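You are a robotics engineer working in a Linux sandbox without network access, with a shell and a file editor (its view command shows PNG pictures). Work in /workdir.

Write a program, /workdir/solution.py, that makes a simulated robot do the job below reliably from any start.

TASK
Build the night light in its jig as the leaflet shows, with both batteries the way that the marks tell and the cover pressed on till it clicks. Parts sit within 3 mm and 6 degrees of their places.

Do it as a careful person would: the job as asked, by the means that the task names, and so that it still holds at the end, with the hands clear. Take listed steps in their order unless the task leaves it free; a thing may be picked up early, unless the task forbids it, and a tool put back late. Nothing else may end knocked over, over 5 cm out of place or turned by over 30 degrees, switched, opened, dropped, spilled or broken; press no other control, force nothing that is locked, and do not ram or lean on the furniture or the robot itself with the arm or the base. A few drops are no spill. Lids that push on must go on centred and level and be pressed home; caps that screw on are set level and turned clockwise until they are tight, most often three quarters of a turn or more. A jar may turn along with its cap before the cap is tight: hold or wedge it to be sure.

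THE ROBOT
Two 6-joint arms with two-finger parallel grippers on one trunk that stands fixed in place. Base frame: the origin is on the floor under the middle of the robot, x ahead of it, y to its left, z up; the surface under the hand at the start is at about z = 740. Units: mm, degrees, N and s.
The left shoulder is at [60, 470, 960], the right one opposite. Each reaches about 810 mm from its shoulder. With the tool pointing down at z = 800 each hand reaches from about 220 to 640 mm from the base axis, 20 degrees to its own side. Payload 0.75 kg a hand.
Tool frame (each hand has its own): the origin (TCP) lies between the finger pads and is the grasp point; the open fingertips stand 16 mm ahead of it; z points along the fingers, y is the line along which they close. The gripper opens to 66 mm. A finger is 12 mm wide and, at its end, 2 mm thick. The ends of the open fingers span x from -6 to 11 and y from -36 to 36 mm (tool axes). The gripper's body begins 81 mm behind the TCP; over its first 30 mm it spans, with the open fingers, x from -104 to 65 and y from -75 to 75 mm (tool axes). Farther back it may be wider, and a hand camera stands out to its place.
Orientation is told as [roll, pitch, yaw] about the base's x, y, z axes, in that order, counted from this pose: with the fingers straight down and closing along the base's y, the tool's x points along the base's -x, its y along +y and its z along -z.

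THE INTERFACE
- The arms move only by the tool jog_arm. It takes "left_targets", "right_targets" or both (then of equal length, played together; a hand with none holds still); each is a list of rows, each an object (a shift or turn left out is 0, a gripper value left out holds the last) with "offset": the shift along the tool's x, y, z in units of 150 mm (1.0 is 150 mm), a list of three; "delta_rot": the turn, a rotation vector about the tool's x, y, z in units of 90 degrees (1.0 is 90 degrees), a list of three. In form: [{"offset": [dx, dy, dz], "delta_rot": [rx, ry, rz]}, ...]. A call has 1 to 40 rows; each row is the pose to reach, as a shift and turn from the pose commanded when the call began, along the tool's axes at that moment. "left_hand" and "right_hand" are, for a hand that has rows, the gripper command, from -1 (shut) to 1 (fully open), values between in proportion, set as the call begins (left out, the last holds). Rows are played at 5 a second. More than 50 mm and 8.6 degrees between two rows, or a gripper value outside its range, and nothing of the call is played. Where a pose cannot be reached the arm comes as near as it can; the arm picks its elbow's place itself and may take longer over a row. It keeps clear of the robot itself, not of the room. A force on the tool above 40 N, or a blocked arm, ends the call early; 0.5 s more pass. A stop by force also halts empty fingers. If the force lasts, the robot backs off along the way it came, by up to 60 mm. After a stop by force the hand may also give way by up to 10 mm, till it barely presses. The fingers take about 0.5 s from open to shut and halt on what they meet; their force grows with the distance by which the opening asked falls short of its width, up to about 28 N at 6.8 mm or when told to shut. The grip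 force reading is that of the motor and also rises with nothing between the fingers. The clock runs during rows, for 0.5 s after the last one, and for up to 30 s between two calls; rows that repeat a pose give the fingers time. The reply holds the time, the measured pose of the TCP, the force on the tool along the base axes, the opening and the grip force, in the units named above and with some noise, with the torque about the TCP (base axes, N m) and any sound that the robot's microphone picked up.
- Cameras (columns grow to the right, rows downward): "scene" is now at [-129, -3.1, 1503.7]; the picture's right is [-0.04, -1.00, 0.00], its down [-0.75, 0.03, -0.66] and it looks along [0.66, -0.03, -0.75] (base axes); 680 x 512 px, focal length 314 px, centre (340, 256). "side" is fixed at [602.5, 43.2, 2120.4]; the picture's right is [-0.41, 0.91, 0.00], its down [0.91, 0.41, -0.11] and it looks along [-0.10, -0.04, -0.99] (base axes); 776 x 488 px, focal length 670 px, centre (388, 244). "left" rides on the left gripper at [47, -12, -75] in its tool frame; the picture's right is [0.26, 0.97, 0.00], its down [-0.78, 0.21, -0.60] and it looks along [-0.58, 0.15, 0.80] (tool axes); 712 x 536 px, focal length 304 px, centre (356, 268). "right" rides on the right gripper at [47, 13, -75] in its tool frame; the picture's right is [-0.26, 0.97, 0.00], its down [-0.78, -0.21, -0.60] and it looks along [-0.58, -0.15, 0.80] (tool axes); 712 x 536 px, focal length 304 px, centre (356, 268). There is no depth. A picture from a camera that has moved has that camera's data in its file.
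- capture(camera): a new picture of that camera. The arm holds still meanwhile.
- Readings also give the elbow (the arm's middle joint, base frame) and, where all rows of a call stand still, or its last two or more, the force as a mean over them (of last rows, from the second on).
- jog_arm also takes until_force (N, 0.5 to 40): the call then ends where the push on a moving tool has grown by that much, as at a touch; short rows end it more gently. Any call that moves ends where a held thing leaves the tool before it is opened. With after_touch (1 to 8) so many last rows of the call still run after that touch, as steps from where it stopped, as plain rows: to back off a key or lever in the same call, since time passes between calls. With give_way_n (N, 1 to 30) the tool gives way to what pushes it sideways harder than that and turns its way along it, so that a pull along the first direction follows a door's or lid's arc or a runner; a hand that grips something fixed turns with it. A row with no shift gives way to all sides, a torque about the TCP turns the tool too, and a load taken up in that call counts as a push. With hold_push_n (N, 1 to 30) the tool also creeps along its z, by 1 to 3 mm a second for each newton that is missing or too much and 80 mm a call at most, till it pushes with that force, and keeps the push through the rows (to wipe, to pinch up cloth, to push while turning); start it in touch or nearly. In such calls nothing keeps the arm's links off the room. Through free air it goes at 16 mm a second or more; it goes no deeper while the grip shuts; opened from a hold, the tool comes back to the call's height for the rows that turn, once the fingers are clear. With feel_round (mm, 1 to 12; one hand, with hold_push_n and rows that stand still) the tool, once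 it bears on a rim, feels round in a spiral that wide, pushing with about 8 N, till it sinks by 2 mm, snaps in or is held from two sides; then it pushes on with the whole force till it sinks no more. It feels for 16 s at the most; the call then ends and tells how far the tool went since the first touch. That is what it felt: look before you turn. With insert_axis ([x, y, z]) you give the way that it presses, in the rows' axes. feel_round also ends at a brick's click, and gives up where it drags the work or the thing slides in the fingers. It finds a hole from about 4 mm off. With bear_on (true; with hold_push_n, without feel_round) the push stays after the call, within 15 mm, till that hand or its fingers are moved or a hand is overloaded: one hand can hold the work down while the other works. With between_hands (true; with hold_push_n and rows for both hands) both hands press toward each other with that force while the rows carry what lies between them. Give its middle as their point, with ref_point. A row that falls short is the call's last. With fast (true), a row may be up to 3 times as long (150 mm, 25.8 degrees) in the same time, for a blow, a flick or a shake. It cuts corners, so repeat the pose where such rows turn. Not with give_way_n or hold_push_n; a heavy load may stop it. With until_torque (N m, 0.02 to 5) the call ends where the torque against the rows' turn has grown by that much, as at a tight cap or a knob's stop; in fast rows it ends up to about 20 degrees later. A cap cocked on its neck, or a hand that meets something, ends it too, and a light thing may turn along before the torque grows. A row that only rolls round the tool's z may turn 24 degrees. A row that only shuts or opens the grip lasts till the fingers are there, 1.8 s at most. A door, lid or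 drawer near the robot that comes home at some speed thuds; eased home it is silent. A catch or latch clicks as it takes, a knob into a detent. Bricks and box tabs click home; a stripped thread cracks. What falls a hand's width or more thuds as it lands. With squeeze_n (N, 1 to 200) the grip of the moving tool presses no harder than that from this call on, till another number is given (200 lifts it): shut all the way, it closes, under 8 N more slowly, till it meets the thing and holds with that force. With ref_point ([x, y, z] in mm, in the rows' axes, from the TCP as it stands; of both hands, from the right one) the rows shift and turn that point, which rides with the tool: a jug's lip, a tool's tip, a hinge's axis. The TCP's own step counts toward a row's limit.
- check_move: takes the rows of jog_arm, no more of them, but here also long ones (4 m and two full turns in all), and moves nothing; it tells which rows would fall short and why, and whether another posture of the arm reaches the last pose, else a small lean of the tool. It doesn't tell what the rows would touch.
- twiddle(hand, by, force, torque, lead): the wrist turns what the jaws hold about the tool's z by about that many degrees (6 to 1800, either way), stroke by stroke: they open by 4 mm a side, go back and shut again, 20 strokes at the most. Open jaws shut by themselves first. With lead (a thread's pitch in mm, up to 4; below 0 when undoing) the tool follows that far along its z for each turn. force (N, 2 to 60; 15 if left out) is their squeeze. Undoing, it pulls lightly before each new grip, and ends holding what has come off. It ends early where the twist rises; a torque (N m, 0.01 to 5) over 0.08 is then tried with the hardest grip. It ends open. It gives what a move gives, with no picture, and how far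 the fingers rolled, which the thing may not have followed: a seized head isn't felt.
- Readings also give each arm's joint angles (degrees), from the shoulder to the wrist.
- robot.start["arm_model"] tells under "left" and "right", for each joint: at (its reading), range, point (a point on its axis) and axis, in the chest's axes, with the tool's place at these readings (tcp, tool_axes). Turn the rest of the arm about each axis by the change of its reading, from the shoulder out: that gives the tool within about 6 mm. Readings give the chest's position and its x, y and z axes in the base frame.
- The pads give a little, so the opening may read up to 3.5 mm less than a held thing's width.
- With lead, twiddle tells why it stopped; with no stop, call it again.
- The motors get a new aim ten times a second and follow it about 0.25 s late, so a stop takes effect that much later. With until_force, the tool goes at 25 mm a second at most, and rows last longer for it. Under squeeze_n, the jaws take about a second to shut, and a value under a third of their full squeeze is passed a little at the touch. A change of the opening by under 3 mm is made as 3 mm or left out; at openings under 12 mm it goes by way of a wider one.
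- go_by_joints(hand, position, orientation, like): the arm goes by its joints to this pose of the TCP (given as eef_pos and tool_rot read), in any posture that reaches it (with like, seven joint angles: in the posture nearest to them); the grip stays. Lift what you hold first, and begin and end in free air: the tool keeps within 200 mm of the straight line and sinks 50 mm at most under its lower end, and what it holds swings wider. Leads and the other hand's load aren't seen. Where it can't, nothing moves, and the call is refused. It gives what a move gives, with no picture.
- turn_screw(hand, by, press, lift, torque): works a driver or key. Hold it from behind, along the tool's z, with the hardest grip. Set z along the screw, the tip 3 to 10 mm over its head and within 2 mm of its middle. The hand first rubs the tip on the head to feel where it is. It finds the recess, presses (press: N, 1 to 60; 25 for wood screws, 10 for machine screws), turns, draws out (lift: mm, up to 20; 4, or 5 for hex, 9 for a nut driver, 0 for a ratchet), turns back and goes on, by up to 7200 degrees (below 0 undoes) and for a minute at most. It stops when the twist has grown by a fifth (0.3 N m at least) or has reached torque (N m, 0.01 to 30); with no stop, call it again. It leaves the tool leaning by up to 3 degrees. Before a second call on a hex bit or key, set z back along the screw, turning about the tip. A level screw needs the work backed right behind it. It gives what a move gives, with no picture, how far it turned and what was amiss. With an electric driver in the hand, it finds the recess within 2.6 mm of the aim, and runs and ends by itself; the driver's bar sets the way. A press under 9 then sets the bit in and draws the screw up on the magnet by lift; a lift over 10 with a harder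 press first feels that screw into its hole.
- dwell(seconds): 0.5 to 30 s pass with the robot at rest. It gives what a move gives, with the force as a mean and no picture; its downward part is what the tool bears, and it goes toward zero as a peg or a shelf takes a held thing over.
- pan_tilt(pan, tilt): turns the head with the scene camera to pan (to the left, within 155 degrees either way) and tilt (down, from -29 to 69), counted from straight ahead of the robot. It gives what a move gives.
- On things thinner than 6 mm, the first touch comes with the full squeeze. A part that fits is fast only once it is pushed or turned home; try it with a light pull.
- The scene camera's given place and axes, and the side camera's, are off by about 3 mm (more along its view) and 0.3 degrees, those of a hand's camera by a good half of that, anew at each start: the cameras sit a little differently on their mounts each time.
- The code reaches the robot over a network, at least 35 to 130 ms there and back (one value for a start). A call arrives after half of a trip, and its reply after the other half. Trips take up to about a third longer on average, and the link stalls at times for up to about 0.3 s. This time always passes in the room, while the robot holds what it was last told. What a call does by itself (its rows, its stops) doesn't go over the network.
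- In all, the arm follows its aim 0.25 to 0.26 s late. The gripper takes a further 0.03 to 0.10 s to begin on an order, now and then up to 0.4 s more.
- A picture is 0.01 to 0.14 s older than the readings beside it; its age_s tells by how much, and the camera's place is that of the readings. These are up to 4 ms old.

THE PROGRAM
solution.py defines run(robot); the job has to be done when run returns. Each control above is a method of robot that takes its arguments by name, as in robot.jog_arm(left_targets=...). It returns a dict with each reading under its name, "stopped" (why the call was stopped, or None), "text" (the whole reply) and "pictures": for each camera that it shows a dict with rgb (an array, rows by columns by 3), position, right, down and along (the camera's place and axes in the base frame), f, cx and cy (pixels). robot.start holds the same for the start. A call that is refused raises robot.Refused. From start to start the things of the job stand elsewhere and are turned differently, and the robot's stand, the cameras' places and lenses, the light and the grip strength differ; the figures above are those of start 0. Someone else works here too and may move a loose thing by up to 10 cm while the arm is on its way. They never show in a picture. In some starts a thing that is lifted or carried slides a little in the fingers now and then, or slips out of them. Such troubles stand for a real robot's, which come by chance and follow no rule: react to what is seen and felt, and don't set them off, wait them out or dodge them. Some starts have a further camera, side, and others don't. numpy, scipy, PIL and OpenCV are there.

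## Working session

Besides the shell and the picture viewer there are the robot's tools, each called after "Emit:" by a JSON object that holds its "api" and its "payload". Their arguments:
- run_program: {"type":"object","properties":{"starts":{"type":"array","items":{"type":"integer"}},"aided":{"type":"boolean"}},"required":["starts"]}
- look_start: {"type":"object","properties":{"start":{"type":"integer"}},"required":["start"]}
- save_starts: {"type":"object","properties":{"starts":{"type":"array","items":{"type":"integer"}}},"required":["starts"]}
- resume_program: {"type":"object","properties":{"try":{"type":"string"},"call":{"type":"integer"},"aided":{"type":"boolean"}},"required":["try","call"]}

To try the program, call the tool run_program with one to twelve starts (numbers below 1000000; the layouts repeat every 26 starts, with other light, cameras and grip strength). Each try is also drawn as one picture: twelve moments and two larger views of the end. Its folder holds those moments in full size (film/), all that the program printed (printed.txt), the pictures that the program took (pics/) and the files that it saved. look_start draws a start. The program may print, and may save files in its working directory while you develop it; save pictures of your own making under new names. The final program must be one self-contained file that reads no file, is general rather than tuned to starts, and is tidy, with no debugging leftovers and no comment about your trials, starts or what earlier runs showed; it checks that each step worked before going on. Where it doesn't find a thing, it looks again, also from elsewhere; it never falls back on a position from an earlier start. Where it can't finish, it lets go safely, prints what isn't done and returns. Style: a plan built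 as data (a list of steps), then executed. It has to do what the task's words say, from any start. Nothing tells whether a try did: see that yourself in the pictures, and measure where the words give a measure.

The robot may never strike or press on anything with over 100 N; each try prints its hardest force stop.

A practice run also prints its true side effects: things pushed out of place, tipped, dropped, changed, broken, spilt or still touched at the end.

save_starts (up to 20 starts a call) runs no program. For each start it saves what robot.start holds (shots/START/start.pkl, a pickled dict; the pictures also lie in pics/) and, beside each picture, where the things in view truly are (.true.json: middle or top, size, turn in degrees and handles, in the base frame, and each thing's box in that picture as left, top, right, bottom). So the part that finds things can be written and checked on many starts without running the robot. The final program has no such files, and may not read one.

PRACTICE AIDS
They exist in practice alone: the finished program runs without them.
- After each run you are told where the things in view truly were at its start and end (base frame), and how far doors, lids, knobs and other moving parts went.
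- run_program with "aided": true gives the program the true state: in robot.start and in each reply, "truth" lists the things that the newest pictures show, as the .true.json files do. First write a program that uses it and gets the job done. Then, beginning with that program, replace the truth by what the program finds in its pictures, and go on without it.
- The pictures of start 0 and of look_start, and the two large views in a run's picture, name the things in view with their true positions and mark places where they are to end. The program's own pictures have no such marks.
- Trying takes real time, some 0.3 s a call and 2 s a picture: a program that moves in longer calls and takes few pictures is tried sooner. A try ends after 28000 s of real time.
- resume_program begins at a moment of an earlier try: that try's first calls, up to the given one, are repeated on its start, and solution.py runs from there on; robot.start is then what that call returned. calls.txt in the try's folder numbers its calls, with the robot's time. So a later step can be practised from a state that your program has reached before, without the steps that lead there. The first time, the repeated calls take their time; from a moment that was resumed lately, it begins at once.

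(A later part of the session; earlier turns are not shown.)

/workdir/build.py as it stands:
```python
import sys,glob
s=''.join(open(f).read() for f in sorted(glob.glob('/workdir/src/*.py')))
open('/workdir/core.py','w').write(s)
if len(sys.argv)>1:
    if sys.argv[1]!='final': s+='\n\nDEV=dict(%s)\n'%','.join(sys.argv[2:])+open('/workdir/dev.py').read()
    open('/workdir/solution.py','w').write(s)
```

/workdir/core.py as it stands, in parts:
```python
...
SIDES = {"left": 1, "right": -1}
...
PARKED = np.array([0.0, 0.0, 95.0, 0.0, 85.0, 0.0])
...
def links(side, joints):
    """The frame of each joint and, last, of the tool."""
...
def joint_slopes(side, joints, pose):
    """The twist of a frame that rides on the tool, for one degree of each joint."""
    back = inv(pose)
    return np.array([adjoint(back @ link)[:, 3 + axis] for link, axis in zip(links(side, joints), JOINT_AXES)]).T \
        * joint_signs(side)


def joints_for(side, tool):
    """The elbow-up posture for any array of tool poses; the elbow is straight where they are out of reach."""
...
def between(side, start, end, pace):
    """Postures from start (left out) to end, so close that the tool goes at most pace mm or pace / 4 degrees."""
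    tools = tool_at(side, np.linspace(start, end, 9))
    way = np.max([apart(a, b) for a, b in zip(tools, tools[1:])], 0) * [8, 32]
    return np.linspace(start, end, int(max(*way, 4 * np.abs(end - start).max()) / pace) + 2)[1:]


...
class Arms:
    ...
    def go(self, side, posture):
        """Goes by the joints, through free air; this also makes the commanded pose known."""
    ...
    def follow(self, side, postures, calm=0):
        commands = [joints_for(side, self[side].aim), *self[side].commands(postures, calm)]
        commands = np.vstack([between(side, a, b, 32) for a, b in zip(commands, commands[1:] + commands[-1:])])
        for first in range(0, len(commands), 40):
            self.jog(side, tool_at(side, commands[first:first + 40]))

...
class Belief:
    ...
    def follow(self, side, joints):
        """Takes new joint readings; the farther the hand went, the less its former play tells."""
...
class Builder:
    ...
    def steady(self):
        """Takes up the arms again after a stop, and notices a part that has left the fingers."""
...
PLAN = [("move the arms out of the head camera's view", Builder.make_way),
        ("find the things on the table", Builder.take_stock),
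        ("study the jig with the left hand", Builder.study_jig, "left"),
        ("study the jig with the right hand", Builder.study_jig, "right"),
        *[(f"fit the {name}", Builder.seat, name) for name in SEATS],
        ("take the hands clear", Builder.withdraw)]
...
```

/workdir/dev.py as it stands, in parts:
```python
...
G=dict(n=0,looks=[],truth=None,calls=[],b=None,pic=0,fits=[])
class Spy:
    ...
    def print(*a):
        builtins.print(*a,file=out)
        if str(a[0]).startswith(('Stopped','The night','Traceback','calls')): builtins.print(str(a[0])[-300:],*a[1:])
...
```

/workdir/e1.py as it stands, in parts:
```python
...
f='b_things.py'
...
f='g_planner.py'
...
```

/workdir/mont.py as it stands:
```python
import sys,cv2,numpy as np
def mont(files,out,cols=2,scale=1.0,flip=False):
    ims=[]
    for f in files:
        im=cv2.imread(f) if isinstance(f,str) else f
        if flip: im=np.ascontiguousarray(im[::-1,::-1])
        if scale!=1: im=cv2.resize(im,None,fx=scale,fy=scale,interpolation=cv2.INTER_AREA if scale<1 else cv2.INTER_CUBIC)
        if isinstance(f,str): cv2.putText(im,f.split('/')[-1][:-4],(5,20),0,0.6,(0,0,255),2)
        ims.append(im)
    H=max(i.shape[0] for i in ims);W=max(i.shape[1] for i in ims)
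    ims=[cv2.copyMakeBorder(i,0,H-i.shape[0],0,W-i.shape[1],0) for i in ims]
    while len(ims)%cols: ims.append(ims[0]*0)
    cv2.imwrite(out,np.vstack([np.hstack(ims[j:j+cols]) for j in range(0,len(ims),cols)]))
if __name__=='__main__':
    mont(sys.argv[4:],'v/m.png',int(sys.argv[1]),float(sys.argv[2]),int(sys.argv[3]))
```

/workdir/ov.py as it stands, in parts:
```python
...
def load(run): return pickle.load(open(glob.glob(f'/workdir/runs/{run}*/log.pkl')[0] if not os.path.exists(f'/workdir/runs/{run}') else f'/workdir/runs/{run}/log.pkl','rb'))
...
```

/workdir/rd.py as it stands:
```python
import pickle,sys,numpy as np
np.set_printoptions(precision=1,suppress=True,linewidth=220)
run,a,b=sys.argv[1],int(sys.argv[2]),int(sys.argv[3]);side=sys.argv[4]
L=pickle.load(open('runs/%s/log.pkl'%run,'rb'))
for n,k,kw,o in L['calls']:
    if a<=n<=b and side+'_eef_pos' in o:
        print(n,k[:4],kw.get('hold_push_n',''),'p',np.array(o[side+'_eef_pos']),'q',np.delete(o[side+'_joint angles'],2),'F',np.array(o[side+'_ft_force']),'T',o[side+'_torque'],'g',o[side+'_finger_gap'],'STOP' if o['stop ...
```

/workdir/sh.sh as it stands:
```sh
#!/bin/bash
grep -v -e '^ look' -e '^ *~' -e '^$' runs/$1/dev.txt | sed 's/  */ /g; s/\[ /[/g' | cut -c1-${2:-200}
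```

```bash
cd /workdir && python rd.py 019_start40 127 165 right | cut -c1-150; python rd.py 019_start40 150 216 left | cut -c1-150; python ov.py 019_start40 46 47 48 49 scale=0.8 lines=0 cols=2
```

```text
127 jog_  p [ 412.5 -483.3 1035.8] q [ 1.   0.1 94.7 -5.6 87.2 -1. ] F [6.4 1.4 1.1] T [0.03, -0.07, -0.09] g 20.6  
128 jog_  p [ 558.1 -109.7  872.5] q [ 32.2  42.   66.3  15.4  47.5 -41.2] F [-11.   -7.2   1. ] T [-0.07, 0.11, -0.03] g 20.6  
129 jog_  p [ 559.1 -109.6  873.1] q [ 32.2  42.   66.1  15.4  47.5 -41.2] F [-10.8  -6.7  -0.5] T [0.05, 0.0, 0.02] g 65.5  
132 jog_  p [ 558.9 -109.5  873. ] q [ 32.2  42.   66.1  15.3  47.6 -41.2] F [-3.1 -1.9 -0.7] T [0.03, -0.07, -0.03] g 65.5 STOP 
133 go_b  p [ 558.9 -109.5  873.1] q [ 32.2  42.   66.   15.3  47.6 -41.2] F [-2.7 -1.5 -0.8] T [0.05, -0.09, -0.02] g 65.5  
134 jog_  p [ 558.9 -109.5  873.1] q [ 32.2  42.   66.   15.3  47.6 -41.2] F [-2.5 -1.5 -0.1] T [0.1, -0.07, -0.02] g 65.5  
135 jog_  p [ 558.7 -109.7  873. ] q [ 32.2  42.   66.1  15.3  47.6 -41.2] F [ 8.5  4.9 -1. ] T [-0.08, 0.07, 0.13] g 65.5  
138 jog_  p [ 558.7 -109.7  873.2] q [ 32.2  42.   66.1  15.3  47.6 -41.1] F [ 0.9 -1.   0.6] T [0.06, 0.01, -0.04] g 65.5 STOP 
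139 go_b  p [ 558.7 -109.7  873.2] q [ 32.2  42.   66.1  15.3  47.6 -41.1] F [ 0.8 -1.4  1.4] T [0.03, 0.05, 0.02] g 65.5  
140 jog_  p [ 558.7 -109.7  873.2] q [ 32.3  42.   66.1  15.3  47.6 -41.1] F [-0.5  0.1  0.3] T [0.02, 0.01, 0.0] g 65.5  
141 jog_  p [ 558.8 -109.7  873.2] q [ 32.3  42.   66.1  15.3  47.6 -41.1] F [0.  0.4 0.6] T [-0.06, 0.1, -0.03] g 65.5  
144 jog_  p [ 558.7 -109.7  873. ] q [ 32.3  42.   66.1  15.3  47.6 -41.1] F [0.9 0.  0.8] T [-0.03, 0.06, -0.01] g 65.5  
147 jog_  p [ 558.7 -109.6  873. ] q [ 32.3  42.   66.1  15.3  47.6 -41.1] F [-0.7 -0.3 -0.6] T [0.03, 0.02, -0.07] g 65.5 STOP 
148 go_b  p [ 558.7 -109.6  873. ] q [ 32.3  42.   66.1  15.3  47.6 -41.1] F [ 0.2 -0.6 -0.4] T [0.03, -0.01, -0.03] g 65.5  
149 jog_  p [ 558.7 -109.6  873. ] q [ 32.3  42.   66.1  15.3  47.6 -41.2] F [-0.8  0.1  0.1] T [0.04, 0.03, -0.04] g 65.5  
150 jog_  p [ 558.7 -109.6  873. ] q [ 32.3  42.   66.1  15.3  47.6 -41.2] F [-0.3 -0.5 -0.8] T [0.03, 0.04, -0.02] g 65.5  
153 jog_  p [ 558.7 -109.6  872.9] q [ 32.3  42.   66.1  15.3  47.6 -41.2] F [-0.2 -0.2  0.3] T [0.07, 0.01, -0.03] g 65.5 STOP 
154 go_b  p [ 558.7 -109.6  872.9] q [ 32.3  42.   66.1  15.3  47.6 -41.2] F [ 0.  -0.1 -0.2] T [0.03, 0.02, -0.04] g 65.5  
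155 jog_  p [ 558.7 -109.6  872.9] q [ 32.3  42.   66.1  15.3  47.6 -41.2] F [ 0.3 -1.2 -0.1] T [0.01, 0.01, -0.02] g 65.5  
156 jog_  p [ 558.7 -109.6  872.9] q [ 32.3  42.   66.1  15.3  47.6 -41.2] F [-0.4 -0.8 -0.2] T [0.05, -0.02, 0.0] g 65.5  
159 jog_  p [ 558.7 -109.6  872.9] q [ 32.3  42.   66.1  15.3  47.6 -41.2] F [-0.8  0.1  0.3] T [0.03, 0.01, -0.02] g 65.5  
162 jog_  p [ 558.7 -109.5  872.9] q [ 32.3  42.   66.1  15.3  47.6 -41.2] F [-0.2 -1.4  0.6] T [-0.01, 0.01, -0.02] g 65.5 STOP 
163 go_b  p [ 558.7 -109.5  872.9] q [ 32.3  42.   66.1  15.3  47.6 -41.2] F [ 0.1  0.  -0.8] T [0.01, 0.03, -0.03] g 65.5  
164 jog_  p [ 558.7 -109.5  872.9] q [ 32.3  42.   66.1  15.3  47.6 -41.2] F [ 0.  -0.1 -0.1] T [0.05, 0.05, -0.06] g 65.5  
165 jog_  p [ 558.7 -109.5  872.9] q [ 32.3  42.   66.1  15.3  47.6 -41.2] F [ 0.4  0.3 -0.4] T [0.04, 0.01, -0.02] g 65.5  
150 jog_  p [591.3  13.5 829.9] q [ 32.1  67.   33.2  40.8  52.7 105.2] F [-16.4  10.1   6.1] T [0.12, 0.05, 0.01] g 35.0  
153 jog_  p [596.7  10.1 846.7] q [ 32.1  66.6  31.4  40.8  52.8 105.1] F [ 1.9 -1.9  0.4] T [-0.05, 0.03, 0.04] g 35.0 STOP 
154 go_b  p [596.5  10.5 846.5] q [ 32.1  66.5  31.5  40.7  52.8 105. ] F [ 4.1 -3.3 -2.2] T [0.01, -0.03, 0.07] g 35.0  
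155 jog_  p [593.5  12.7 832.7] q [ 32.2  66.9  32.9  40.9  52.2 105.3] F [-13.4   8.5   6.2] T [-0.02, -0.13, -0.04] g 35.0  
156 jog_  p [593.4  12.6 832.6] q [ 32.2  66.9  32.9  40.9  52.2 105.3] F [-15.1   9.4   5.8] T [-0.03, -0.1, -0.04] g 35.0  
159 jog_  p [595.7  11.3 837.9] q [ 32.2  66.9  32.4  41.   51.9 104.7] F [-19.1  11.9  10.5] T [0.03, 0.11, -0.05] g 35.0  
162 jog_  p [593.6  12.  845.9] q [ 32.2  66.4  31.4  39.9  54.1 106.4] F [-16.1   9.4   0.8] T [-0.03, -0.04, 0.02] g 35.0 STOP 
163 go_b  p [594.   13.  845.4] q [ 32.2  66.5  31.2  39.5  54.1 106.6] F [ 4.4 -2.8 -3. ] T [-0.06, -0.04, 0.08] g 35.0  
164 jog_  p [591.   13.2 830.1] q [ 32.2  67.   33.2  41.1  52.6 104.9] F [-3.3  1.9  4.2] T [0.11, 0.12, -0.05] g 35.0  
165 jog_  p [590.9  13.2 828.2] q [ 32.1  67.1  33.4  41.2  52.4 104.8] F [-2.6  1.   4.7] T [0.14, 0.08, -0.05] g 35.0  
168 jog_  p [595.7  11.6 836.7] q [ 32.1  66.9  32.6  41.2  51.9 104.4] F [-18.3  10.8  10.2] T [0.09, 0.09, -0.01] g 35.0  
171 jog_  p [593.   12.  839.1] q [ 32.1  66.7  32.1  40.8  53.2 105.5] F [ 0.6 -0.4  1.1] T [-0.04, 0.06, 0.03] g 35.0 STOP 
172 go_b  p [592.3  12.8 836.2] q [ 32.1  66.8  32.5  40.8  53.  105.2] F [ 5.9 -3.5 -2.4] T [0.03, -0.01, 0.06] g 35.0  
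173 jog_  p [594.3  11.6 839.7] q [ 32.1  66.8  32.1  40.8  52.8 105.3] F [-16.2  10.7   8.9] T [0.1, 0.05, -0.1] g 35.0  
174 jog_  p [594.2  11.6 839.6] q [ 32.1  66.8  32.1  40.8  52.8 105.3] F [-16.1  10.3   9.4] T [0.15, 0.0, -0.14] g 35.0  
177 jog_  p [596.1  10.2 849.4] q [ 32.1  66.5  31.1  40.6  53.3 105.3] F [ 2.3 -2.5  0.4] T [-0.08, -0.03, 0.02] g 35.0 STOP 
178 go_b  p [595.5  10.6 849.5] q [ 32.1  66.4  31.2  40.5  53.5 105.4] F [-2.6  0.9 -1. ] T [0.02, 0.07, 0.04] g 35.0  
179 jog_  p [594.5  11.5 840.2] q [ 32.1  66.8  32.   40.8  52.9 105.4] F [-14.2   8.5   8.6] T [0.13, 0.07, -0.08] g 35.0  
180 jog_  p [594.5  11.5 840.1] q [ 32.1  66.8  32.   40.8  52.8 105.4] F [-14.1   8.6   8.6] T [0.16, 0.1, -0.05] g 35.0  
183 jog_  p [596.6  10.5 853.2] q [ 32.1  66.3  30.7  40.3  53.8 106. ] F [-7.1  4.5  2. ] T [-0.08, -0.05, 0.06] g 35.0 STOP 
184 go_b  p [595.1  11.5 848.7] q [ 32.1  66.4  31.1  40.1  53.8 105.9] F [ 1.9  0.1 -2.9] T [0.0, 0.15, -0.02] g 35.0  
185 jog_  p [591.5  13.5 828.9] q [ 32.1  67.   33.3  41.1  52.5 104.7] F [-7.6  5.2  6. ] T [0.11, 0.09, -0.13] g 35.0  
186 jog_  p [591.5  13.4 828.8] q [ 32.1  67.   33.3  41.1  52.5 104.7] F [-8.9  5.5  5.5] T [0.18, 0.03, -0.09] g 35.0  
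189 jog_  p [594.6  11.5 836.7] q [ 32.1  66.8  32.6  41.2  52.1 104.6] F [-27.6  17.2   9.8] T [0.05, 0.14, -0.08] g 35.0  
192 jog_  p [593.   11.6 849.1] q [ 32.1  66.3  31.1  40.2  54.5 106.4] F [-15.8  10.7   1.9] T [-0.11, -0.08, 0.02] g 35.0 STOP 
193 go_b  p [592.7  12.2 847.8] q [ 32.1  66.5  30.9  39.9  54.7 106.6] F [11.7 -6.4 -2.4] T [0.0, 0.19, -0.01] g 35.0  
194 jog_  p [590.6  13.5 826.5] q [ 32.1  67.1  33.7  41.4  52.3 104.4] F [-5.5  4.3  4.1] T [0.04, 0.13, -0.09] g 35.0  
195 jog_  p [590.6  13.6 826.3] q [ 32.1  67.1  33.7  41.3  52.2 104.4] F [-5.8  4.4  4.3] T [-0.01, 0.1, -0.06] g 35.0  
198 jog_  p [595.4  10.6 838.4] q [ 32.1  66.9  32.5  41.6  52.  104.2] F [-23.   12.8  10.5] T [0.13, 0.09, -0.06] g 35.0  
201 jog_  p [594.1  11.8 838.7] q [ 32.1  66.8  32.3  41.   52.8 105.5] F [-31.   19.1  11.7] T [0.02, -0.03, 0.06] g 35.0  
204 jog_  p [594.2  12.1 842.7] q [ 32.1  66.6  31.8  40.5  53.4 105.8] F [-4.1  2.8  0.3] T [-0.04, -0.04, 0.03] g 35.0 STOP 
205 go_b  p [593.8  12.3 840.3] q [ 32.1  66.7  32.   40.5  53.2 105.5] F [12.3 -7.7 -2.3] T [0.14, 0.09, -0.05] g 35.0  
206 jog_  p [590.4  14.4 823.3] q [ 32.1  67.1  34.2  41.5  52.  104.1] F [-6.8  2.9  3.8] T [0.11, -0.03, -0.02] g 35.0  
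207 jog_  p [589.9  14.5 823.5] q [ 32.1  67.1  34.2  41.5  52.1 104.2] F [-18.1   9.6   3.1] T [0.05, -0.12, -0.06] g 35.0  
210 jog_  p [594.6  11.4 839.7] q [ 32.1  66.7  32.4  41.3  52.5 104.2] F [-7.4  3.7  0.6] T [-0.03, -0.08, 0.02] g 34.6 STOP 
211 go_b  p [594.4  12.9 838.9] q [ 32.1  66.6  32.5  40.9  52.7 104.3] F [-6.3  3.8 -1.2] T [-0.05, -0.06, 0.04] g 34.6  
212 jog_  p [591.7  13.7 829.4] q [ 32.1  67.   33.2  41.1  52.6 104.9] F [-5.1  3.6  5.5] T [0.01, 0.0, -0.05] g 34.6  
213 jog_  p [591.6  13.8 829.2] q [ 32.1  67.   33.3  41.1  52.6 104.9] F [-5.9  2.6  4.8] T [0.01, 0.0, -0.05] g 34.6  
216 jog_  p [592.8  11.3 838.8] q [ 31.4  67.   33.2  45.9  52.9 101.8] F [10.8 -6.  -0.7] T [0.11, 0.09, -0.02] g 34.6 STOP 
```

View /workdir/v/m.png

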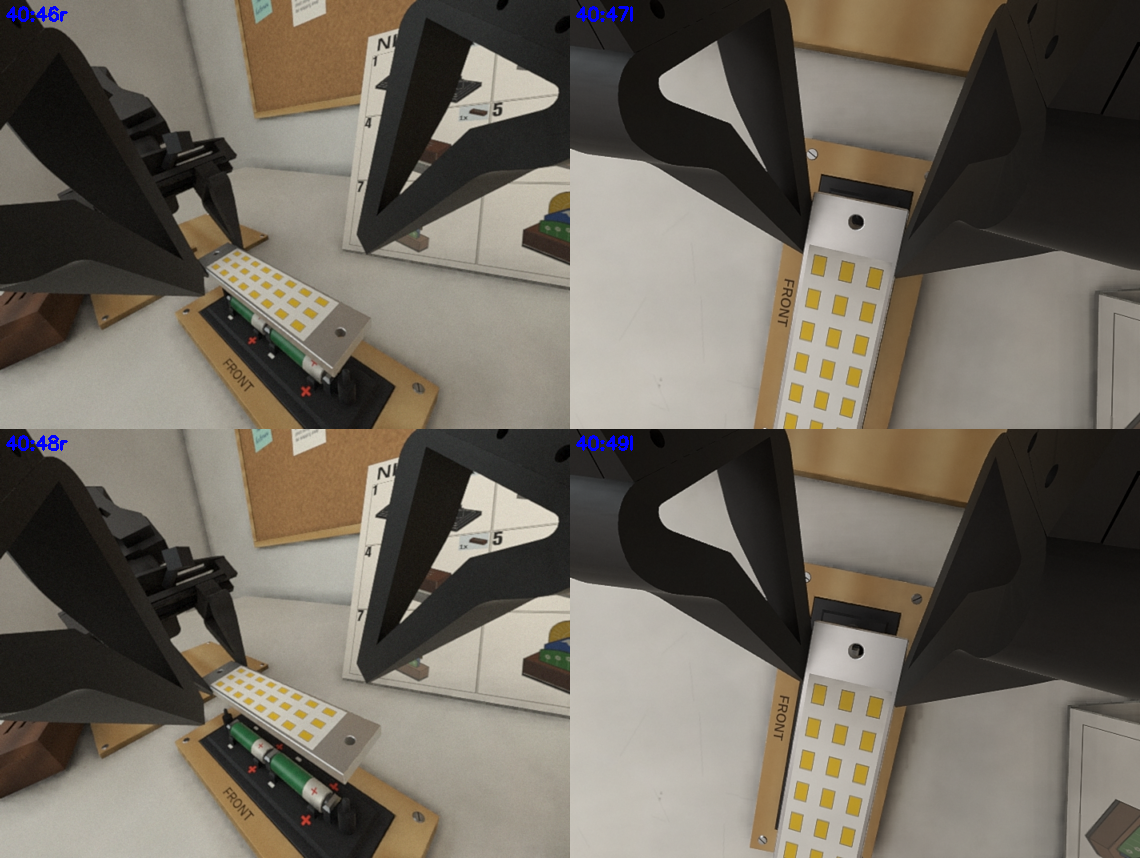

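```bash
cd /workdir && cat > an_g.py <<'E'
import pickle,sys,glob,numpy as np
from core import *
np.set_printoptions(precision=2,suppress=True,linewidth=220)
L=pickle.load(open('runs/%s/log.pkl'%sys.argv[1],'rb'));side=sys.argv[2]
for i in map(int,sys.argv[3:]):
    l=L['looks'][i];st=l.get('after') or l['before'];a=st['arms'][side]
    print(i,l['n'],'cmd',joints_for(side,a['aim']),'read',a['joints'],'sent',a['sent'],'trim',a['trim'],'err',st['belief']['local'][side])
E
python an_g.py 019_start40 left 41 42 43 44 45 47 49 51 53 55; python - <<'E'
import pickle,glob,numpy as np
L=pickle.load(open('/workdir/runs/019_start40/log.pkl','rb'))
for n,k,kw,o in L['calls']:
    if n in(144,): print(o['text'])
s=pickle.load(open(sorted(glob.glob('/workdir/shots/*/start.pkl'))[0],'rb'))
for j in s['arm_model']['left']['joints'] if 'joints' in s['arm_model']['left'] else [s['arm_model']['left']]: print(j)
# greatest shoulder angles by turn
for d in sorted(glob.glob('/workdir/runs/01[89]*')):
    try: L=pickle.load(open(d+'/log.pkl','rb'))
    except: continue
    for side in('left','right'):
        q=np.array([o[side+'_joint angles'] for n,k,kw,o in L['calls']]);i=q[:,1].argmax()
        if q[i,1]>65: print(d[-7:],side,q[i])
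E
```

```text
41 120 cmd [ 6.14 49.56 73.92 53.36 53.25 65.38] read [ 6.17 50.23 74.62 52.9  53.69 65.81] sent [ 6.16 50.27 74.56 53.28 53.37 65.48] trim [-0.03  0.06 -0.03  0.29 -0.25 -0.25] err [-1.06  0.23 -0.33 -1.13  3.56 -2.21]
42 130 cmd [ 32.69  64.54  36.76  40.58  49.12 103.58] read [ 32.63  65.54  37.21  40.28  49.43 103.51] sent [ 32.47  65.55  37.53  40.74  49.24 103.38] trim [0. 0. 0. 0. 0. 0.] err [-1.06  0.26 -0.4  -1.13  3.58 -2.25]
43 131 cmd [ 32.69  64.54  36.76  40.58  49.12 103.58] read [ 32.64  65.54  37.29  40.28  49.49 103.5 ] sent [ 32.47  65.55  37.53  40.74  49.24 103.38] trim [0. 0. 0. 0. 0. 0.] err [-1.06  0.23 -0.32 -1.16  3.55 -2.21]
44 136 cmd [ 32.45  66.41  33.75  40.92  51.68 104.79] read [ 32.08  67.05  33.33  40.7   52.06 104.92] sent [ 32.23  67.42  33.95  40.76  51.8  104.99] trim [0. 0. 0. 0. 0. 0.] err [-1.06  0.26 -0.39 -1.17  3.57 -2.21]
45 137 cmd [ 32.45  66.41  33.75  40.92  51.68 104.79] read [ 32.09  67.05  33.4   40.72  52.13 104.91] sent [ 32.23  67.42  33.95  40.76  51.8  104.99] trim [0. 0. 0. 0. 0. 0.] err [-1.06  0.29 -0.43 -1.19  3.59 -2.19]
47 143 cmd [ 32.41  66.93  32.76  40.99  52.17 105.06] read [ 32.13  67.17  34.14  41.2   52.03 104.52] sent [ 32.19  67.94  32.97  40.83  52.29 105.26] trim [0. 0. 0. 0. 0. 0.] err [-1.05  0.29 -0.44 -1.2   3.59 -2.17]
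49 146 cmd [ 32.17  67.91  32.    41.45  51.62 104.47] read [ 32.12  66.84  33.4   41.31  51.44 104.21] sent [ 32.17  68.92  32.76  41.37  51.74 104.57] trim [ 0.04 -0.09 -0.33 -0.64  1.4   1.43] err [-1.05  0.29 -0.43 -1.2   3.58 -2.18]
51 152 cmd [ 32.38  67.    32.6   41.07  52.39 105.1 ] read [ 32.14  66.92  33.25  40.83  52.77 105.23] sent [ 32.16  68.01  32.81  40.91  52.51 105.3 ] trim [0. 0. 0. 0. 0. 0.] err [-1.05  0.3  -0.45 -1.21  3.59 -2.17]
53 158 cmd [ 32.27  66.99  32.69  41.14  52.26 105.39] read [ 32.16  66.89  33.02  40.9   52.3  105.33] sent [ 32.15  68.01  32.89  40.98  52.38 105.19] trim [0. 0. 0. 0. 0. 0.] err [-1.05  0.31 -0.47 -1.21  3.6  -2.16]
55 161 cmd [ 32.15  68.06  31.74  41.44  51.78 104.5 ] read [ 32.18  66.83  32.49  41.03  52.01 104.75] sent [ 32.15  69.08  32.5   41.36  51.9  104.6 ] trim [-0.01 -0.28 -0.   -0.6   1.42  1.38] err [-1.05  0.32 -0.49 -1.22  3.6  -2.16]
t: 263.2
left_eef_pos: [595.3, 12.5, 832.5]
left_tool_rot: [-12.6, 45.1, 85.1]
left_ft_force: [-31.6, 18.3, 8.5]
left_torque: [0.0, -0.02, 0.06]
left_finger_gap: 35.0
left_finger_force: 33.3
left_joint angles: [32.1, 66.9, 0.0, 33.3, 41.3, 51.3, 104.2]
left_elbow: [314.0, 311.0, 1022.9]
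right_eef_pos: [558.7, -109.7, 873.0]
right_tool_rot: [-4.3, -27.3, 66.5]
right_ft_force: [0.9, 0.0, 0.8]
right_torque: [-0.03, 0.06, -0.01]
right_finger_gap: 65.5
right_finger_force: 0.1
right_joint angles: [32.3, 42.0, 0.0, 66.1, 15.3, 47.6, -41.1]
right_elbow: [267.0, -338.9, 1142.9]
left joints allow a turn about the tool's z of: [280.0, -70.0]
chest position: [0.0, 0.1, 960.0]
chest axes: [[1.0, 0.0, 0.0], [0.0, 1.0, 0.0], [0.0, 0.0, 1.0]]
head pan, tilt: [0.0, 49.0]
stops so far: 2, the hardest at 40 N
{'at': [-50.26, 2.2, 0.0, 96.47, -0.15, 82.98, -50.12], 'range': [[-175.0, 175.0], [-104.0, 70.0], [0.0, 0.0], [2.0, 178.0], [-175.0, 175.0], [-105.0, 126.0], [-175.0, 175.0]], 'point': [[60.0, 470.0, -48.0], [60.0, 470.0, 0.0], [60.0, 470.0, 0.0], [105.4, 524.6, 297.5], [231.8, 676.7, 267.3], [295.0, 752.7, 252.2], [292.9, 750.5, 147.5]], 'axis': [[0.0, 0.0, -1.0], [-0.769, 0.6393, 0.0], [0.0, 0.0, 0.0], [-0.769, 0.6393, 0.0], [-0.632, -0.7602, 0.1508], [-0.7687, 0.6396, 0.0026], [0.0204, 0.0205, 0.9996]], 'slides': [False, False, False, False, False, False, False], 'tcp': [291.0, 748.6, 52.6], 'tool_axes': [[-0.9998, -0.0028, 0.0197], [-0.0032, 0.9998, -0.0204], [-0.0196, -0.0205, -0.9996]]}
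start26 left [ 42.4  66.1   0.   34.2  -0.8  64.7 129.6]
start36 left [ 36.6  67.4   0.   37.4 -29.8  91.7 -48.3]
start39 left [ 33.4  65.1   0.   35.2  17.9  73.6 119.2]
start28 left [ 7.5 66.3  0.  35.1 21.3 73.5 72.7]
start29 left [ 38.2  67.9   0.   38.2  42.3  46.7 106.3]
start30 left [ 32.3  68.4   0.   45.3 -14.3  20.8  18.5]
start32 left [ 28.7  71.1   0.   26.2  34.   65.  107.7]
start32 right [ 0.4 68.7  0.  33.6 53.2 81.6 80. ]
start34 left [36.2 69.3  0.  38.2 38.4 37.  98.7]
start34 right [24.8 68.6  0.  34.9 49.7 64.5 93.3]
start38 left [20.5 67.2  0.  31.3  8.1 63.4 87.5]
start40 left [ 32.1  67.2   0.   34.   41.1  52.  104.5]
start40 right [ 53.8  67.6   0.   34.4 -18.8  85.  -45.8]
start42 left [  21.8   67.5    0.    42.7  -33.9   41.  -128.6]
start49 left [ 37.   67.9   0.   33.5  23.8  62.8 119.1]
start50 left [  34.1   65.1    0.    47.2  -25.4   38.2 -140.4]
start50 right [49.3 65.8  0.  38.  17.3 62.8 57.4]
start52 left [4.240e+01 6.650e+01 0.000e+00 3.430e+01 1.000e-01 6.320e+01 1.301e+02]
start53 right [ 19.5  69.5   0.   31.6  24.2  63.3 -90.7]
```

```bash
cd /workdir && ls runs/019_start40 runs/019_start40/film; cat runs/019_start40/printed.txt | tail -20; sed -n 128,136p runs/019_start40/calls.txt | cut -c1-300
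```

```text
runs/019_start40:
calls.txt
dev.txt
film
film.png
log.pkl
pics
printed.txt
solution.py

runs/019_start40/film:
00_0s.png
01_15s.png
02_39s.png
03_71s.png
04_91s.png
05_112s.png
06_134s.png
07_160s.png
08_200s.png
09_257s.png
10_301s.png
11_348s.png
Stopped because the light bar can't be put down as it is held. Not done: fit the light bar; fit the cover; fit the meadow pane; fit the mountain pane; fit the sun pane; take the hands clear
calls 219 pictures 78 real 665 cpu 39 MB 247
128 248.2 s jog_arm
129 249.8 s jog_arm
130 249.8 s capture
131 250.2 s capture
132 252.0 s jog_arm
133 252.8 s go_by_joints
134 254.0 s jog_arm
135 255.0 s jog_arm
136 255.1 s capture
```

View /workdir/runs/019_start40/film/10_301s.png

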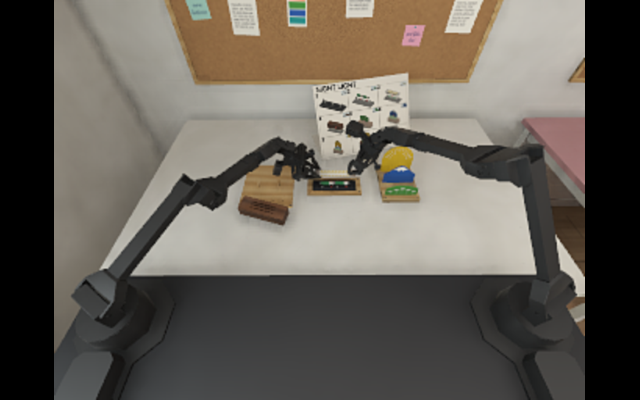

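```bash
cd /workdir && cat > an_h.py <<'E'
import pickle,sys,glob,numpy as np
from core import *
np.set_printoptions(precision=1,suppress=True,linewidth=220)
def tau(side,o):
    q=np.delete(o[side+'_joint angles'],2);T=links(side,q)[3];J=joint_slopes(side,q,T)
    R=T[:3,:3]
    return q,((J[:3].T@(R.T@o[side+'_ft_force']))/1000*180/np.pi)[:3]
for d in sorted(glob.glob('runs/0*')):
    try: L=pickle.load(open(d+'/log.pkl','rb'));l=L['looks'][-1];err=(l.get('after') or l['before'])['belief']['local']
    except: continue
    for side in SIDES:
        rows=[]
        for n,k,kw,o in L['calls']:
            if k=='jog_arm' and 'hold_push_n' not in kw:
                q,t=tau(side,o)
                if q[1]>66.3: rows.append((n,*q[:3],t[1],t[2]))
        if rows:
            rows=np.array(rows);print(d[5:],side,'err',err[side][:3],len(rows))
            for r in rows[np.argsort(-rows[:,2])[:3]]: print('     top',r)
            for r in rows[np.argsort(rows[:,4])[:2]]: print('     tau',r)
E
python an_h.py
```

```text
010_start0 left err [-0.1 -0.1  0.1] 2
     top [38.  41.4 66.7 37.  -1.6  0.6]
     top [39.  41.3 66.6 37.1 -0.6 -0.6]
     tau [38.  41.4 66.7 37.  -1.6  0.6]
     tau [39.  41.3 66.6 37.1 -0.6 -0.6]
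010_start10 left err [-0.2  0.1 -0.2] 20
     top [79.  36.  69.1 32.6 -3.1 -0.6]
     top [71.  36.  68.9 31.4 -2.5 -1.1]
     top [74.  36.  68.6 32.8 -4.8 -2.4]
     tau [74.  36.  68.6 32.8 -4.8 -2.4]
     tau [75.  36.  68.6 32.8 -4.5 -2.3]
013_start0 left err [-0.1  0.  -0. ] 6
     top [88.  39.1 71.5 18.1 -1.4 -0.5]
     top [85.  39.1 71.5 18.2 -1.8 -0.7]
     top [84.  39.1 71.4 18.4 -1.4 -0.4]
     tau [85.  39.1 71.5 18.2 -1.8 -0.7]
     tau [88.  39.1 71.5 18.1 -1.4 -0.5]
015_start0 left err [-0.1  0.2  0.1] 6
     top [33.  36.8 67.4 37.1 -1.7  0.5]
     top [35.  36.8 67.4 37.  -1.4  0.6]
     top [59.  33.7 66.9 32.6 -1.3  0.5]
     tau [33.  36.8 67.4 37.1 -1.7  0.5]
     tau [57.  33.8 66.6 33.4 -1.4  0.6]
015_start10 left err [-0.2  0.6 -0.5] 2
     top [38.  35.1 66.8 35.7 -1.1  0.6]
     top [39.  35.2 66.6 35.9 -1.9 -0.8]
     tau [39.  35.2 66.6 35.9 -1.9 -0.8]
     tau [38.  35.1 66.8 35.7 -1.1  0.6]
018_start36 left err [-0.1  0.3 -0.1] 3
     top [129.   36.6  67.4  37.4  -1.2   0.6]
     top [130.   36.6  67.3  37.6  -1.4  -0.4]
     top [128.   36.6  66.8  37.3  -1.    0.2]
     tau [130.   36.6  67.3  37.6  -1.4  -0.4]
     tau [129.   36.6  67.4  37.4  -1.2   0.6]
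019_start29 left err [ 0.  -0.1  0.5] 4
     top [180.   38.2  67.9  38.2  -1.8   0.4]
     top [177.   38.2  67.8  38.4  -2.2   0. ]
     top [176.   38.2  67.1  39.   -1.6   0.1]
     tau [177.   38.2  67.8  38.4  -2.2   0. ]
     tau [180.   38.2  67.9  38.2  -1.8   0.4]
019_start30 left err [ 0.6 -0.2  0.2] 4
     top [60.  32.3 68.4 45.3 -1.7 -0.3]
     top [59.  32.3 68.4 45.3 -1.8  0. ]
     top [58.  32.3 68.  45.3 -1.5  0.6]
     tau [57.  32.3 66.9 46.8 -2.2  0.1]
     tau [59.  32.3 68.4 45.3 -1.8  0. ]
019_start32 left err [-0.2 -0.2  0.5] 31
     top [134.   28.7  71.1  26.2  -0.8  -0.1]
     top [132.   28.7  70.9  27.5   0.2  -0. ]
     top [133.   28.7  70.9  27.5   0.5  -0.2]
     tau [54.  32.9 68.4 36.4 -5.1 -2.3]
     tau [53.  32.9 68.4 36.3 -5.  -0.8]
019_start32 right err [-0.7 -0.3  0.5] 8
     top [292.    0.4  68.7  33.6  -2.6  -0.7]
     top [291.    0.4  68.6  33.7  -1.3  -0.4]
     top [289.    0.4  68.4  33.6  -1.2  -0.4]
     tau [292.    0.4  68.7  33.6  -2.6  -0.7]
     tau [271.   26.1  66.4  37.2  -2.3   0.1]
019_start34 left err [-0.8  0.4 -0.7] 38
     top [53.  36.2 69.3 38.2 -3.9 -0.3]
     top [52.  36.2 69.2 38.3 -3.1 -0.1]
     top [59.  35.9 69.2 39.5  1.1  0.5]
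     tau [191.   29.1  68.7  34.8  -5.7  -0.5]
     tau [169.   28.8  68.9  36.3  -5.6  -0.6]
019_start34 right err [ 1.2  0.1 -0.1] 7
     top [232.   24.8  68.6  34.9  -2.2   0. ]
     top [231.   24.8  68.2  35.1  -0.8  -0.2]
     top [230.   24.8  67.5  35.1  -1.5  -0.1]
     tau [232.   24.8  68.6  34.9  -2.2   0. ]
     tau [323.   -4.1  67.   35.1  -1.9  -0.2]
019_start38 left err [ 0.4  0.2 -0.1] 2
     top [201.   20.5  67.2  31.3  -1.2   0.4]
     top [202.   20.5  67.2  31.   -2.6  -0.5]
     tau [202.   20.5  67.2  31.   -2.6  -0.5]
     tau [201.   20.5  67.2  31.3  -1.2   0.4]
019_start40 left err [-1.   0.4 -0.6] 38
     top [140.   32.1  67.2  34.   -1.2  -0.7]
     top [141.   32.1  67.2  34.1  -2.   -1. ]
     top [135.   32.1  67.1  33.3  -3.3  -1.3]
     tau [201.   32.1  66.8  32.3  -7.5  -1.7]
     tau [198.   32.1  66.9  32.5  -6.6  -1.8]
019_start40 right err [-0.9 -0.4  0.3] 3
     top [87.  53.8 67.6 34.4 -1.6 -0.3]
     top [88.  53.8 67.2 36.1 -1.4 -0.2]
     top [89.  53.8 67.2 36.1 -1.4 -0.1]
     tau [87.  53.8 67.6 34.4 -1.6 -0.3]
     tau [88.  53.8 67.2 36.1 -1.4 -0.2]
019_start42 left err [-2.1 -0.1 -0.1] 4
     top [39.  21.8 67.5 42.7 -1.4  0.1]
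     top [38.  21.9 67.4 42.8 -0.9  0.8]
     top [37.  21.9 67.1 42.9 -1.9  0.1]
     tau [36.  21.9 67.  42.9 -2.6  0.1]
     tau [37.  21.9 67.1 42.9 -1.9  0.1]
019_start49 left err [-1.5 -0.1  0.1] 2
     top [212.   37.   67.9  33.5  -1.6  -0.4]
     top [209.   37.   67.   33.5  -1.   -0.6]
     tau [212.   37.   67.9  33.5  -1.6  -0.4]
     tau [209.   37.   67.   33.5  -1.   -0.6]
019_start52 left err [-0.2 -0.1  0.3] 2
     top [53.  42.4 66.5 34.3 -6.4 -3.4]
     top [54.  42.4 66.5 34.6  0.8 -0.4]
     tau [53.  42.4 66.5 34.3 -6.4 -3.4]
     tau [54.  42.4 66.5 34.6  0.8 -0.4]
019_start53 right err [ 0.1  0.3 -0.4] 6
     top [161.   19.5  69.5  31.6  -1.9  -0.4]
     top [160.   19.5  69.2  32.1  -1.6  -0.1]
     top [159.   19.5  68.8  31.6  -1.5  -0.7]
     tau [127.   41.6  66.5  46.   -3.2  -0.5]
     tau [155.   19.5  66.4  30.   -2.1  -0.8]
```

```bash
cd /workdir && ./sh.sh 019_start34 200 | sed -n '/seat cover/,/seat meadow/p' | cut -c1-160; python rd.py 019_start34 160 213 left | cut -c1-130; python rd.py 019_start32 48 58 left | cut -c1-130
```

```text
== 7 seat cover #142
 - locate #142
 plan cover left w56/66 cost 9.2 along 69 z 29 lean -50 cam up roll 4 (8 s)
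 - pick #145
 gap 55.8 F 32.8 off plan [1. 0.4 -0.5 -0.3 0.1 -0.3]
 - insert #155
 ?56 cover True 0.78 of 367 s4.0 / 0.78 of 364 s0.9 moved [-1.6 -0.8 1.1 -1.3 0. 0. ] vs truth [0.3 8.6 -0.3] 1.0
 ?57 cover True 0.97 of 313 s3.6 / 0.97 of 314 s0.9 moved [1.8 0.6 -1.3 1.2 -0.1 0. ] vs truth [0.2 8.8 -0.2] 0.6
 ?58 cover True 0.85 of 367 s4.4 / 0.85 of 365 s0.8 moved [-1.7 -0.6 1.4 -1. 0.1 0.1] vs truth [0.2 7.9 0.4] 0.6
 peck [-0.3 -4.7 11.2 -1.3 0.3 -0.1]
 misfit 62 over 10.5 beside 4.5 [0.6 -4.3 10.4 -1.1 0. -0.1] vs truth [-0.1 9. 0.6] 0.8
 peck [0.7 -2.3 7.4 -0.5 -0.1 0.1]
 misfit 64 over 11.9 beside 2.3 [-0.1 -2. 10.5 -0.7 1. -0.2] vs truth [-0.3 8.7 0.6] 0.7
 peck [1. -2.4 9. -0.4 0.2 0.1]
 misfit 66 over 9.0 beside 2.7 [2. -1.7 8.3 -0.3 0.4 -0.1] vs truth [-0.4 9.6 -0.5] 0.8
 peck [0.7 -2.2 7.8 -0.1 0.1 0.2]
 misfit 68 over 7.4 beside 1.7 [0.9 -1.1 7.3 -0.1 0.1 0.2] vs truth [0. 8.4 0.5] 1.1
 peck [-0.2 -0.6 8.7 -0.4 0.1 0. ]
 misfit 70 over 9.6 beside 0.8 [0.1 -0.8 8.8 -0.4 0.5 -0. ] vs truth [-0.4 8.7 -0.1] 0.9
 peck [-0.7 -0.3 15.8 -0.1 0.1 -0.3]
 ?71 cover True 0.99 of 331 s4.9 / 0.99 of 330 s1.7 moved [1.6 -0.4 -5.4 -2. -0.8 -0.4] vs truth [-0.1 8.8 0.6] 1.2
 misfit 72 over 11.1 beside 2.3 [1.7 -0.3 10.2 -2.3 -0.6 -0.8] vs truth [-0.5 8.8 0.3] 1.1
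 TROUBLE #193 the left arm can't get there from where it stands
 misfit 72 over 11.1 beside 2.3 [-1.7 0.3 10.2 2.3 0.6 -0.8] vs truth [-0.5 8.8 0.3] 1.1
 - insert #194
 peck [-2.5 -4.3 9.4 -1.1 0.7 -0.1]
 misfit 80 over 10.1 beside 4.0 [-1.6 -3.7 9. -0.8 0.7 -0.1] vs truth [-0.6 9. 0.2] 0.7
 peck [-0.4 -0.2 1.2 0.1 0.2 0.1]
 misfit 82 over 1.1 beside 0.5 [0.3 0.3 0.7 0.1 0.3 0.1] vs truth [0. 8.8 -0.2] 0.9
 !#218 jog_arm 24 
 !#219 jog_arm 30 
 pushed (10, 17, 24, 30) False moved [2.6 -0.8 -5.1]
 - release #220
 - locate #222
 ?83 cover True 0.99 of 337 s6.6 / 0.99 of 337 s1.8 moved [5. 5. -2.6 4.5 -4.8 -1.1] vs truth [-0.3 9. 0.1] 0.7
 ?84 rack False 0.38 of 13 s0.6 / 0.00 of 0 s0.0 moved [0. 0. 0. 0. 0. 0.] 
 misfit 84 over 0.9 beside 1.1 [0.5 0.7 0.8 0.1 0. -0.2] vs truth [-0.4 8.9 -0. ] 0.7
 - press #224
 !#234 jog_arm 24 heard: snap
 pushed (16, 24, 30, 30) True moved [4.9 6.4 -3.4]
== 8 seat meadow pane #236
161 jog_  p [589.9  34.4 830.9] q [ 28.9  66.   36.6  48.6  56.6 100.4] F [-4.2  2.2  1.6] T [0.13, 0.07, -0.03] g 55.8  
164 jog_  p [593.6  34.9 805.8] q [28.8 68.8 36.  50.2 54.4 97.6] F [-9.9  5.5  3.5] T [0.15, 0.12, -0.05] g 55.8  
167 jog_  p [595.2  35.2 803.6] q [28.8 68.9 36.2 50.2 53.6 96.7] F [-8.5  5.3  5.2] T [0.2, 0.09, -0.05] g 55.8  
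168 jog_  p [595.3  35.1 803.6] q [28.8 68.9 36.3 50.3 53.5 96.6] F [-24.1  13.4   8.9] T [0.19, 0.1, -0.03] g 55.8  
169 jog_  p [596.1  34.9 804. ] q [28.8 68.9 36.3 50.5 53.3 96.3] F [-28.9  15.5  11. ] T [0.18, 0.08, -0.04] g 55.8  
172 jog_  p [592.1  36.2 797.2] q [28.8 69.  37.3 50.6 53.4 96.4] F [-20.1  11.2   5.1] T [0.02, -0.08, 0.01] g 55.8  
173 jog_  p [593.9  35.5 800.4] q [28.8 68.9 36.8 50.6 53.3 96.5] F [-23.7  12.8   7.4] T [0.14, -0.06, 0.04] g 55.8  
176 jog_  p [591.8  37.2 796.8] q [28.8 68.9 37.  49.5 53.8 97.9] F [-20.6  10.4   4.4] T [0.01, -0.08, 0.07] g 55.8  
177 jog_  p [594.   35.9 801.9] q [28.9 68.9 36.3 49.4 53.8 97.9] F [-27.1  15.    8.6] T [0.06, -0.1, 0.03] g 55.8  
180 jog_  p [591.1  35.7 798.6] q [29.1 68.9 36.5 48.7 54.1 98.9] F [-20.9  12.    4.7] T [0.02, -0.03, 0.04] g 55.8  
181 jog_  p [591.6  35.5 798.9] q [29.1 68.9 36.5 48.7 54.  98.9] F [-21.8  11.7   7.4] T [0.12, 0.09, -0.06] g 55.8  
182 jog_  p [593.1  35.  801.3] q [29.1 68.9 36.1 48.8 53.8 98.8] F [-23.9  14.    8.8] T [0.16, 0.15, -0.04] g 55.8  
185 jog_  p [589.9  36.  797.6] q [29.1 68.8 36.7 48.6 54.2 99.1] F [-12.5   6.9   4.2] T [0.14, 0.06, -0.04] g 55.8  
186 jog_  p [590.6  36.  797. ] q [29.1 68.9 36.7 48.7 53.9 98.8] F [-22.4  11.8   6.4] T [0.08, 0.01, 0.08] g 55.8  
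187 jog_  p [592.9  34.3 801.9] q [29.1 68.9 36.  48.7 53.9 98.6] F [-17.2   9.8   8.2] T [0.13, 0.08, -0.03] g 55.8  
190 jog_  p [590.3  35.4 804.4] q [ 29.1  68.8  35.4  47.6  55.5 100.3] F [-24.3  13.5   7. ] T [0.08, 0.06, -0.06] g 55.4  
191 jog_  p [592.5  34.4 809.2] q [ 29.1  68.7  34.8  47.6  55.4 100.2] F [-33.6  17.8  10.7] T [0.14, 0.03, -0.04] g 55.4  
194 jog_  p [587.1  36.4 820. ] q [ 29.2  66.8  36.1  46.3  57.1 102.6] F [12.6 -7.4 -7.1] T [-0.02, -0.2, 0.07] g 55.4  
195 jog_  p [590.7  34.6 842.6] q [ 29.2  64.7  36.4  46.5  56.9 103.1] F [ 19.5 -10.7  -5.9] T [0.16, -0.05, -0.16] g 55.4  
196 jog_  p [590.8  34.6 842.8] q [ 29.2  64.6  36.5  46.5  56.9 103.1] F [ 18.8 -10.3  -5.7] T [0.18, -0.05, -0.14] g 55.4  
199 jog_  p [590.8  35.1 836.1] q [ 29.2  65.1  36.8  46.6  56.3 102.4] F [-7.2  4.5  2.6] T [0.15, 0.04, 0.01] g 55.4  
202 jog_  p [590.9  34.5 807.4] q [ 29.2  68.1  36.3  48.1  54.6 100.4] F [-15.3   9.7   3.1] T [0.14, 0.07, 0.0] g 55.4  
205 jog_  p [591.4  33.8 801.7] q [29.2 68.9 36.1 48.7 54.1 99.5] F [-11.7   6.1   4. ] T [0.22, 0.11, -0.01] g 55.4  
206 jog_  p [591.9  33.3 802.3] q [29.2 68.9 36.1 48.8 53.9 99.3] F [-23.3  12.3   6.1] T [0.11, 0.07, 0.02] g 55.4  
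207 jog_  p [594.   32.1 807. ] q [29.2 68.8 35.5 48.9 53.8 99.1] F [-30.3  15.6   8.8] T [0.08, 0.03, 0.07] g 55.4  
210 jog_  p [591.1  33.9 800.3] q [29.2 68.8 36.4 48.7 53.9 99.7] F [ 4.1 -1.9  1.1] T [0.03, 0.23, -0.1] g 55.4  
211 jog_  p [591.   33.9 800.3] q [29.2 68.8 36.5 48.7 53.9 99.7] F [-8.9  4.4  4. ] T [0.0, 0.17, -0.07] g 55.4  
212 jog_  p [590.8  33.8 799.2] q [29.3 68.9 36.5 48.8 53.8 99.6] F [-14.3   7.2   6. ] T [0.07, 0.23, -0.08] g 55.4  
213 jog_  p [590.9  33.7 799.3] q [29.3 68.9 36.5 48.9 53.7 99.4] F [-17.9   9.9   6.9] T [0.03, 0.22, -0.1] g 55.4  
49 jog_  p [586.8  37.9 784.8] q [ 33.   67.2  36.8  28.7  51.8 107.3] F [-15.8  10.3   2. ] T [-0.05, -0.05, 0.06] g 12.4  
50 jog_  p [588.2  35.9 784.9] q [ 33.   67.3  37.   29.5  50.8 106.5] F [ 3.5 -2.5  2.7] T [0.09, 0.06, 0.03] g 12.4  
51 jog_  p [587.6  37.3 779.2] q [ 32.9  67.8  37.   29.5  50.8 106.5] F [-11.    6.7   3.3] T [0.11, 0.09, 0.01] g 12.4  
52 jog_  p [587.7  37.1 778.1] q [ 32.9  68.   36.7  29.6  50.8 106.4] F [-18.   11.1   7.4] T [0.04, 0.03, 0.04] g 12.4  
53 jog_  p [588.2  36.8 776.6] q [ 32.9  68.4  36.3  29.7  50.8 106.3] F [-20.7  13.4   9.3] T [-0.06, -0.07, 0.11] g 12.4  
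54 jog_  p [588.2  36.9 776.5] q [ 32.9  68.4  36.4  29.9  50.8 105.8] F [-2.2  2.5  8.8] T [0.12, 0.26, -0.07] g 12.4  
57 jog_ 6 p [588.3  36.8 776.3] q [ 32.8  68.4  36.5  30.1  50.7 105.7] F [-4.7  4.9  9.8] T [0.07, 0.15, -0.07] g 12.4  
58 jog_ 11 p [587.9  36.2 772.3] q [ 32.9  68.2  38.1  31.2  48.9 104. ] F [-4.6  4.3 14.2] T [0.09, 0.28, -0.15] g 12.4  snap
```

```bash
cd /workdir && cat exp.py; cat > exp.py <<'E'
def sweep():
    def probe(b):
        for side in SIDES:
            for q1 in (-10, 20, 32, 42):
                try:
                    b.steady()
                    b.arms.follow(side, between(side, b.arms[side].joints, np.array([q1, 45, 50, 85, 80, 0.]), 24))
                    out=[]
                    for q2 in (64, 67, 68.5, 70, 71.2):
                        b.arms.follow(side, between(side, b.arms[side].sent, np.array([q1, q2, 42, 85, 80, 0.]), 14))
                        out.append('%.1f(%.0f)'%(b.arms[side].joints[1], np.linalg.norm(G['reply'][side+'_ft_force'])))
                except Trouble as t: out.append('STOP')
                print('calls', side, q1, *out)
            b.steady();b.arms.follow(side, between(side, b.arms[side].joints, np.array([20, 30, 60, 60, 80, 0.]), 24));b.arms.go(side, PARKED)
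        return True
    PLAN[1:]=[('probe',probe)]
E
python build.py dev "patch='sweep'"
```

```text
(no output)
```

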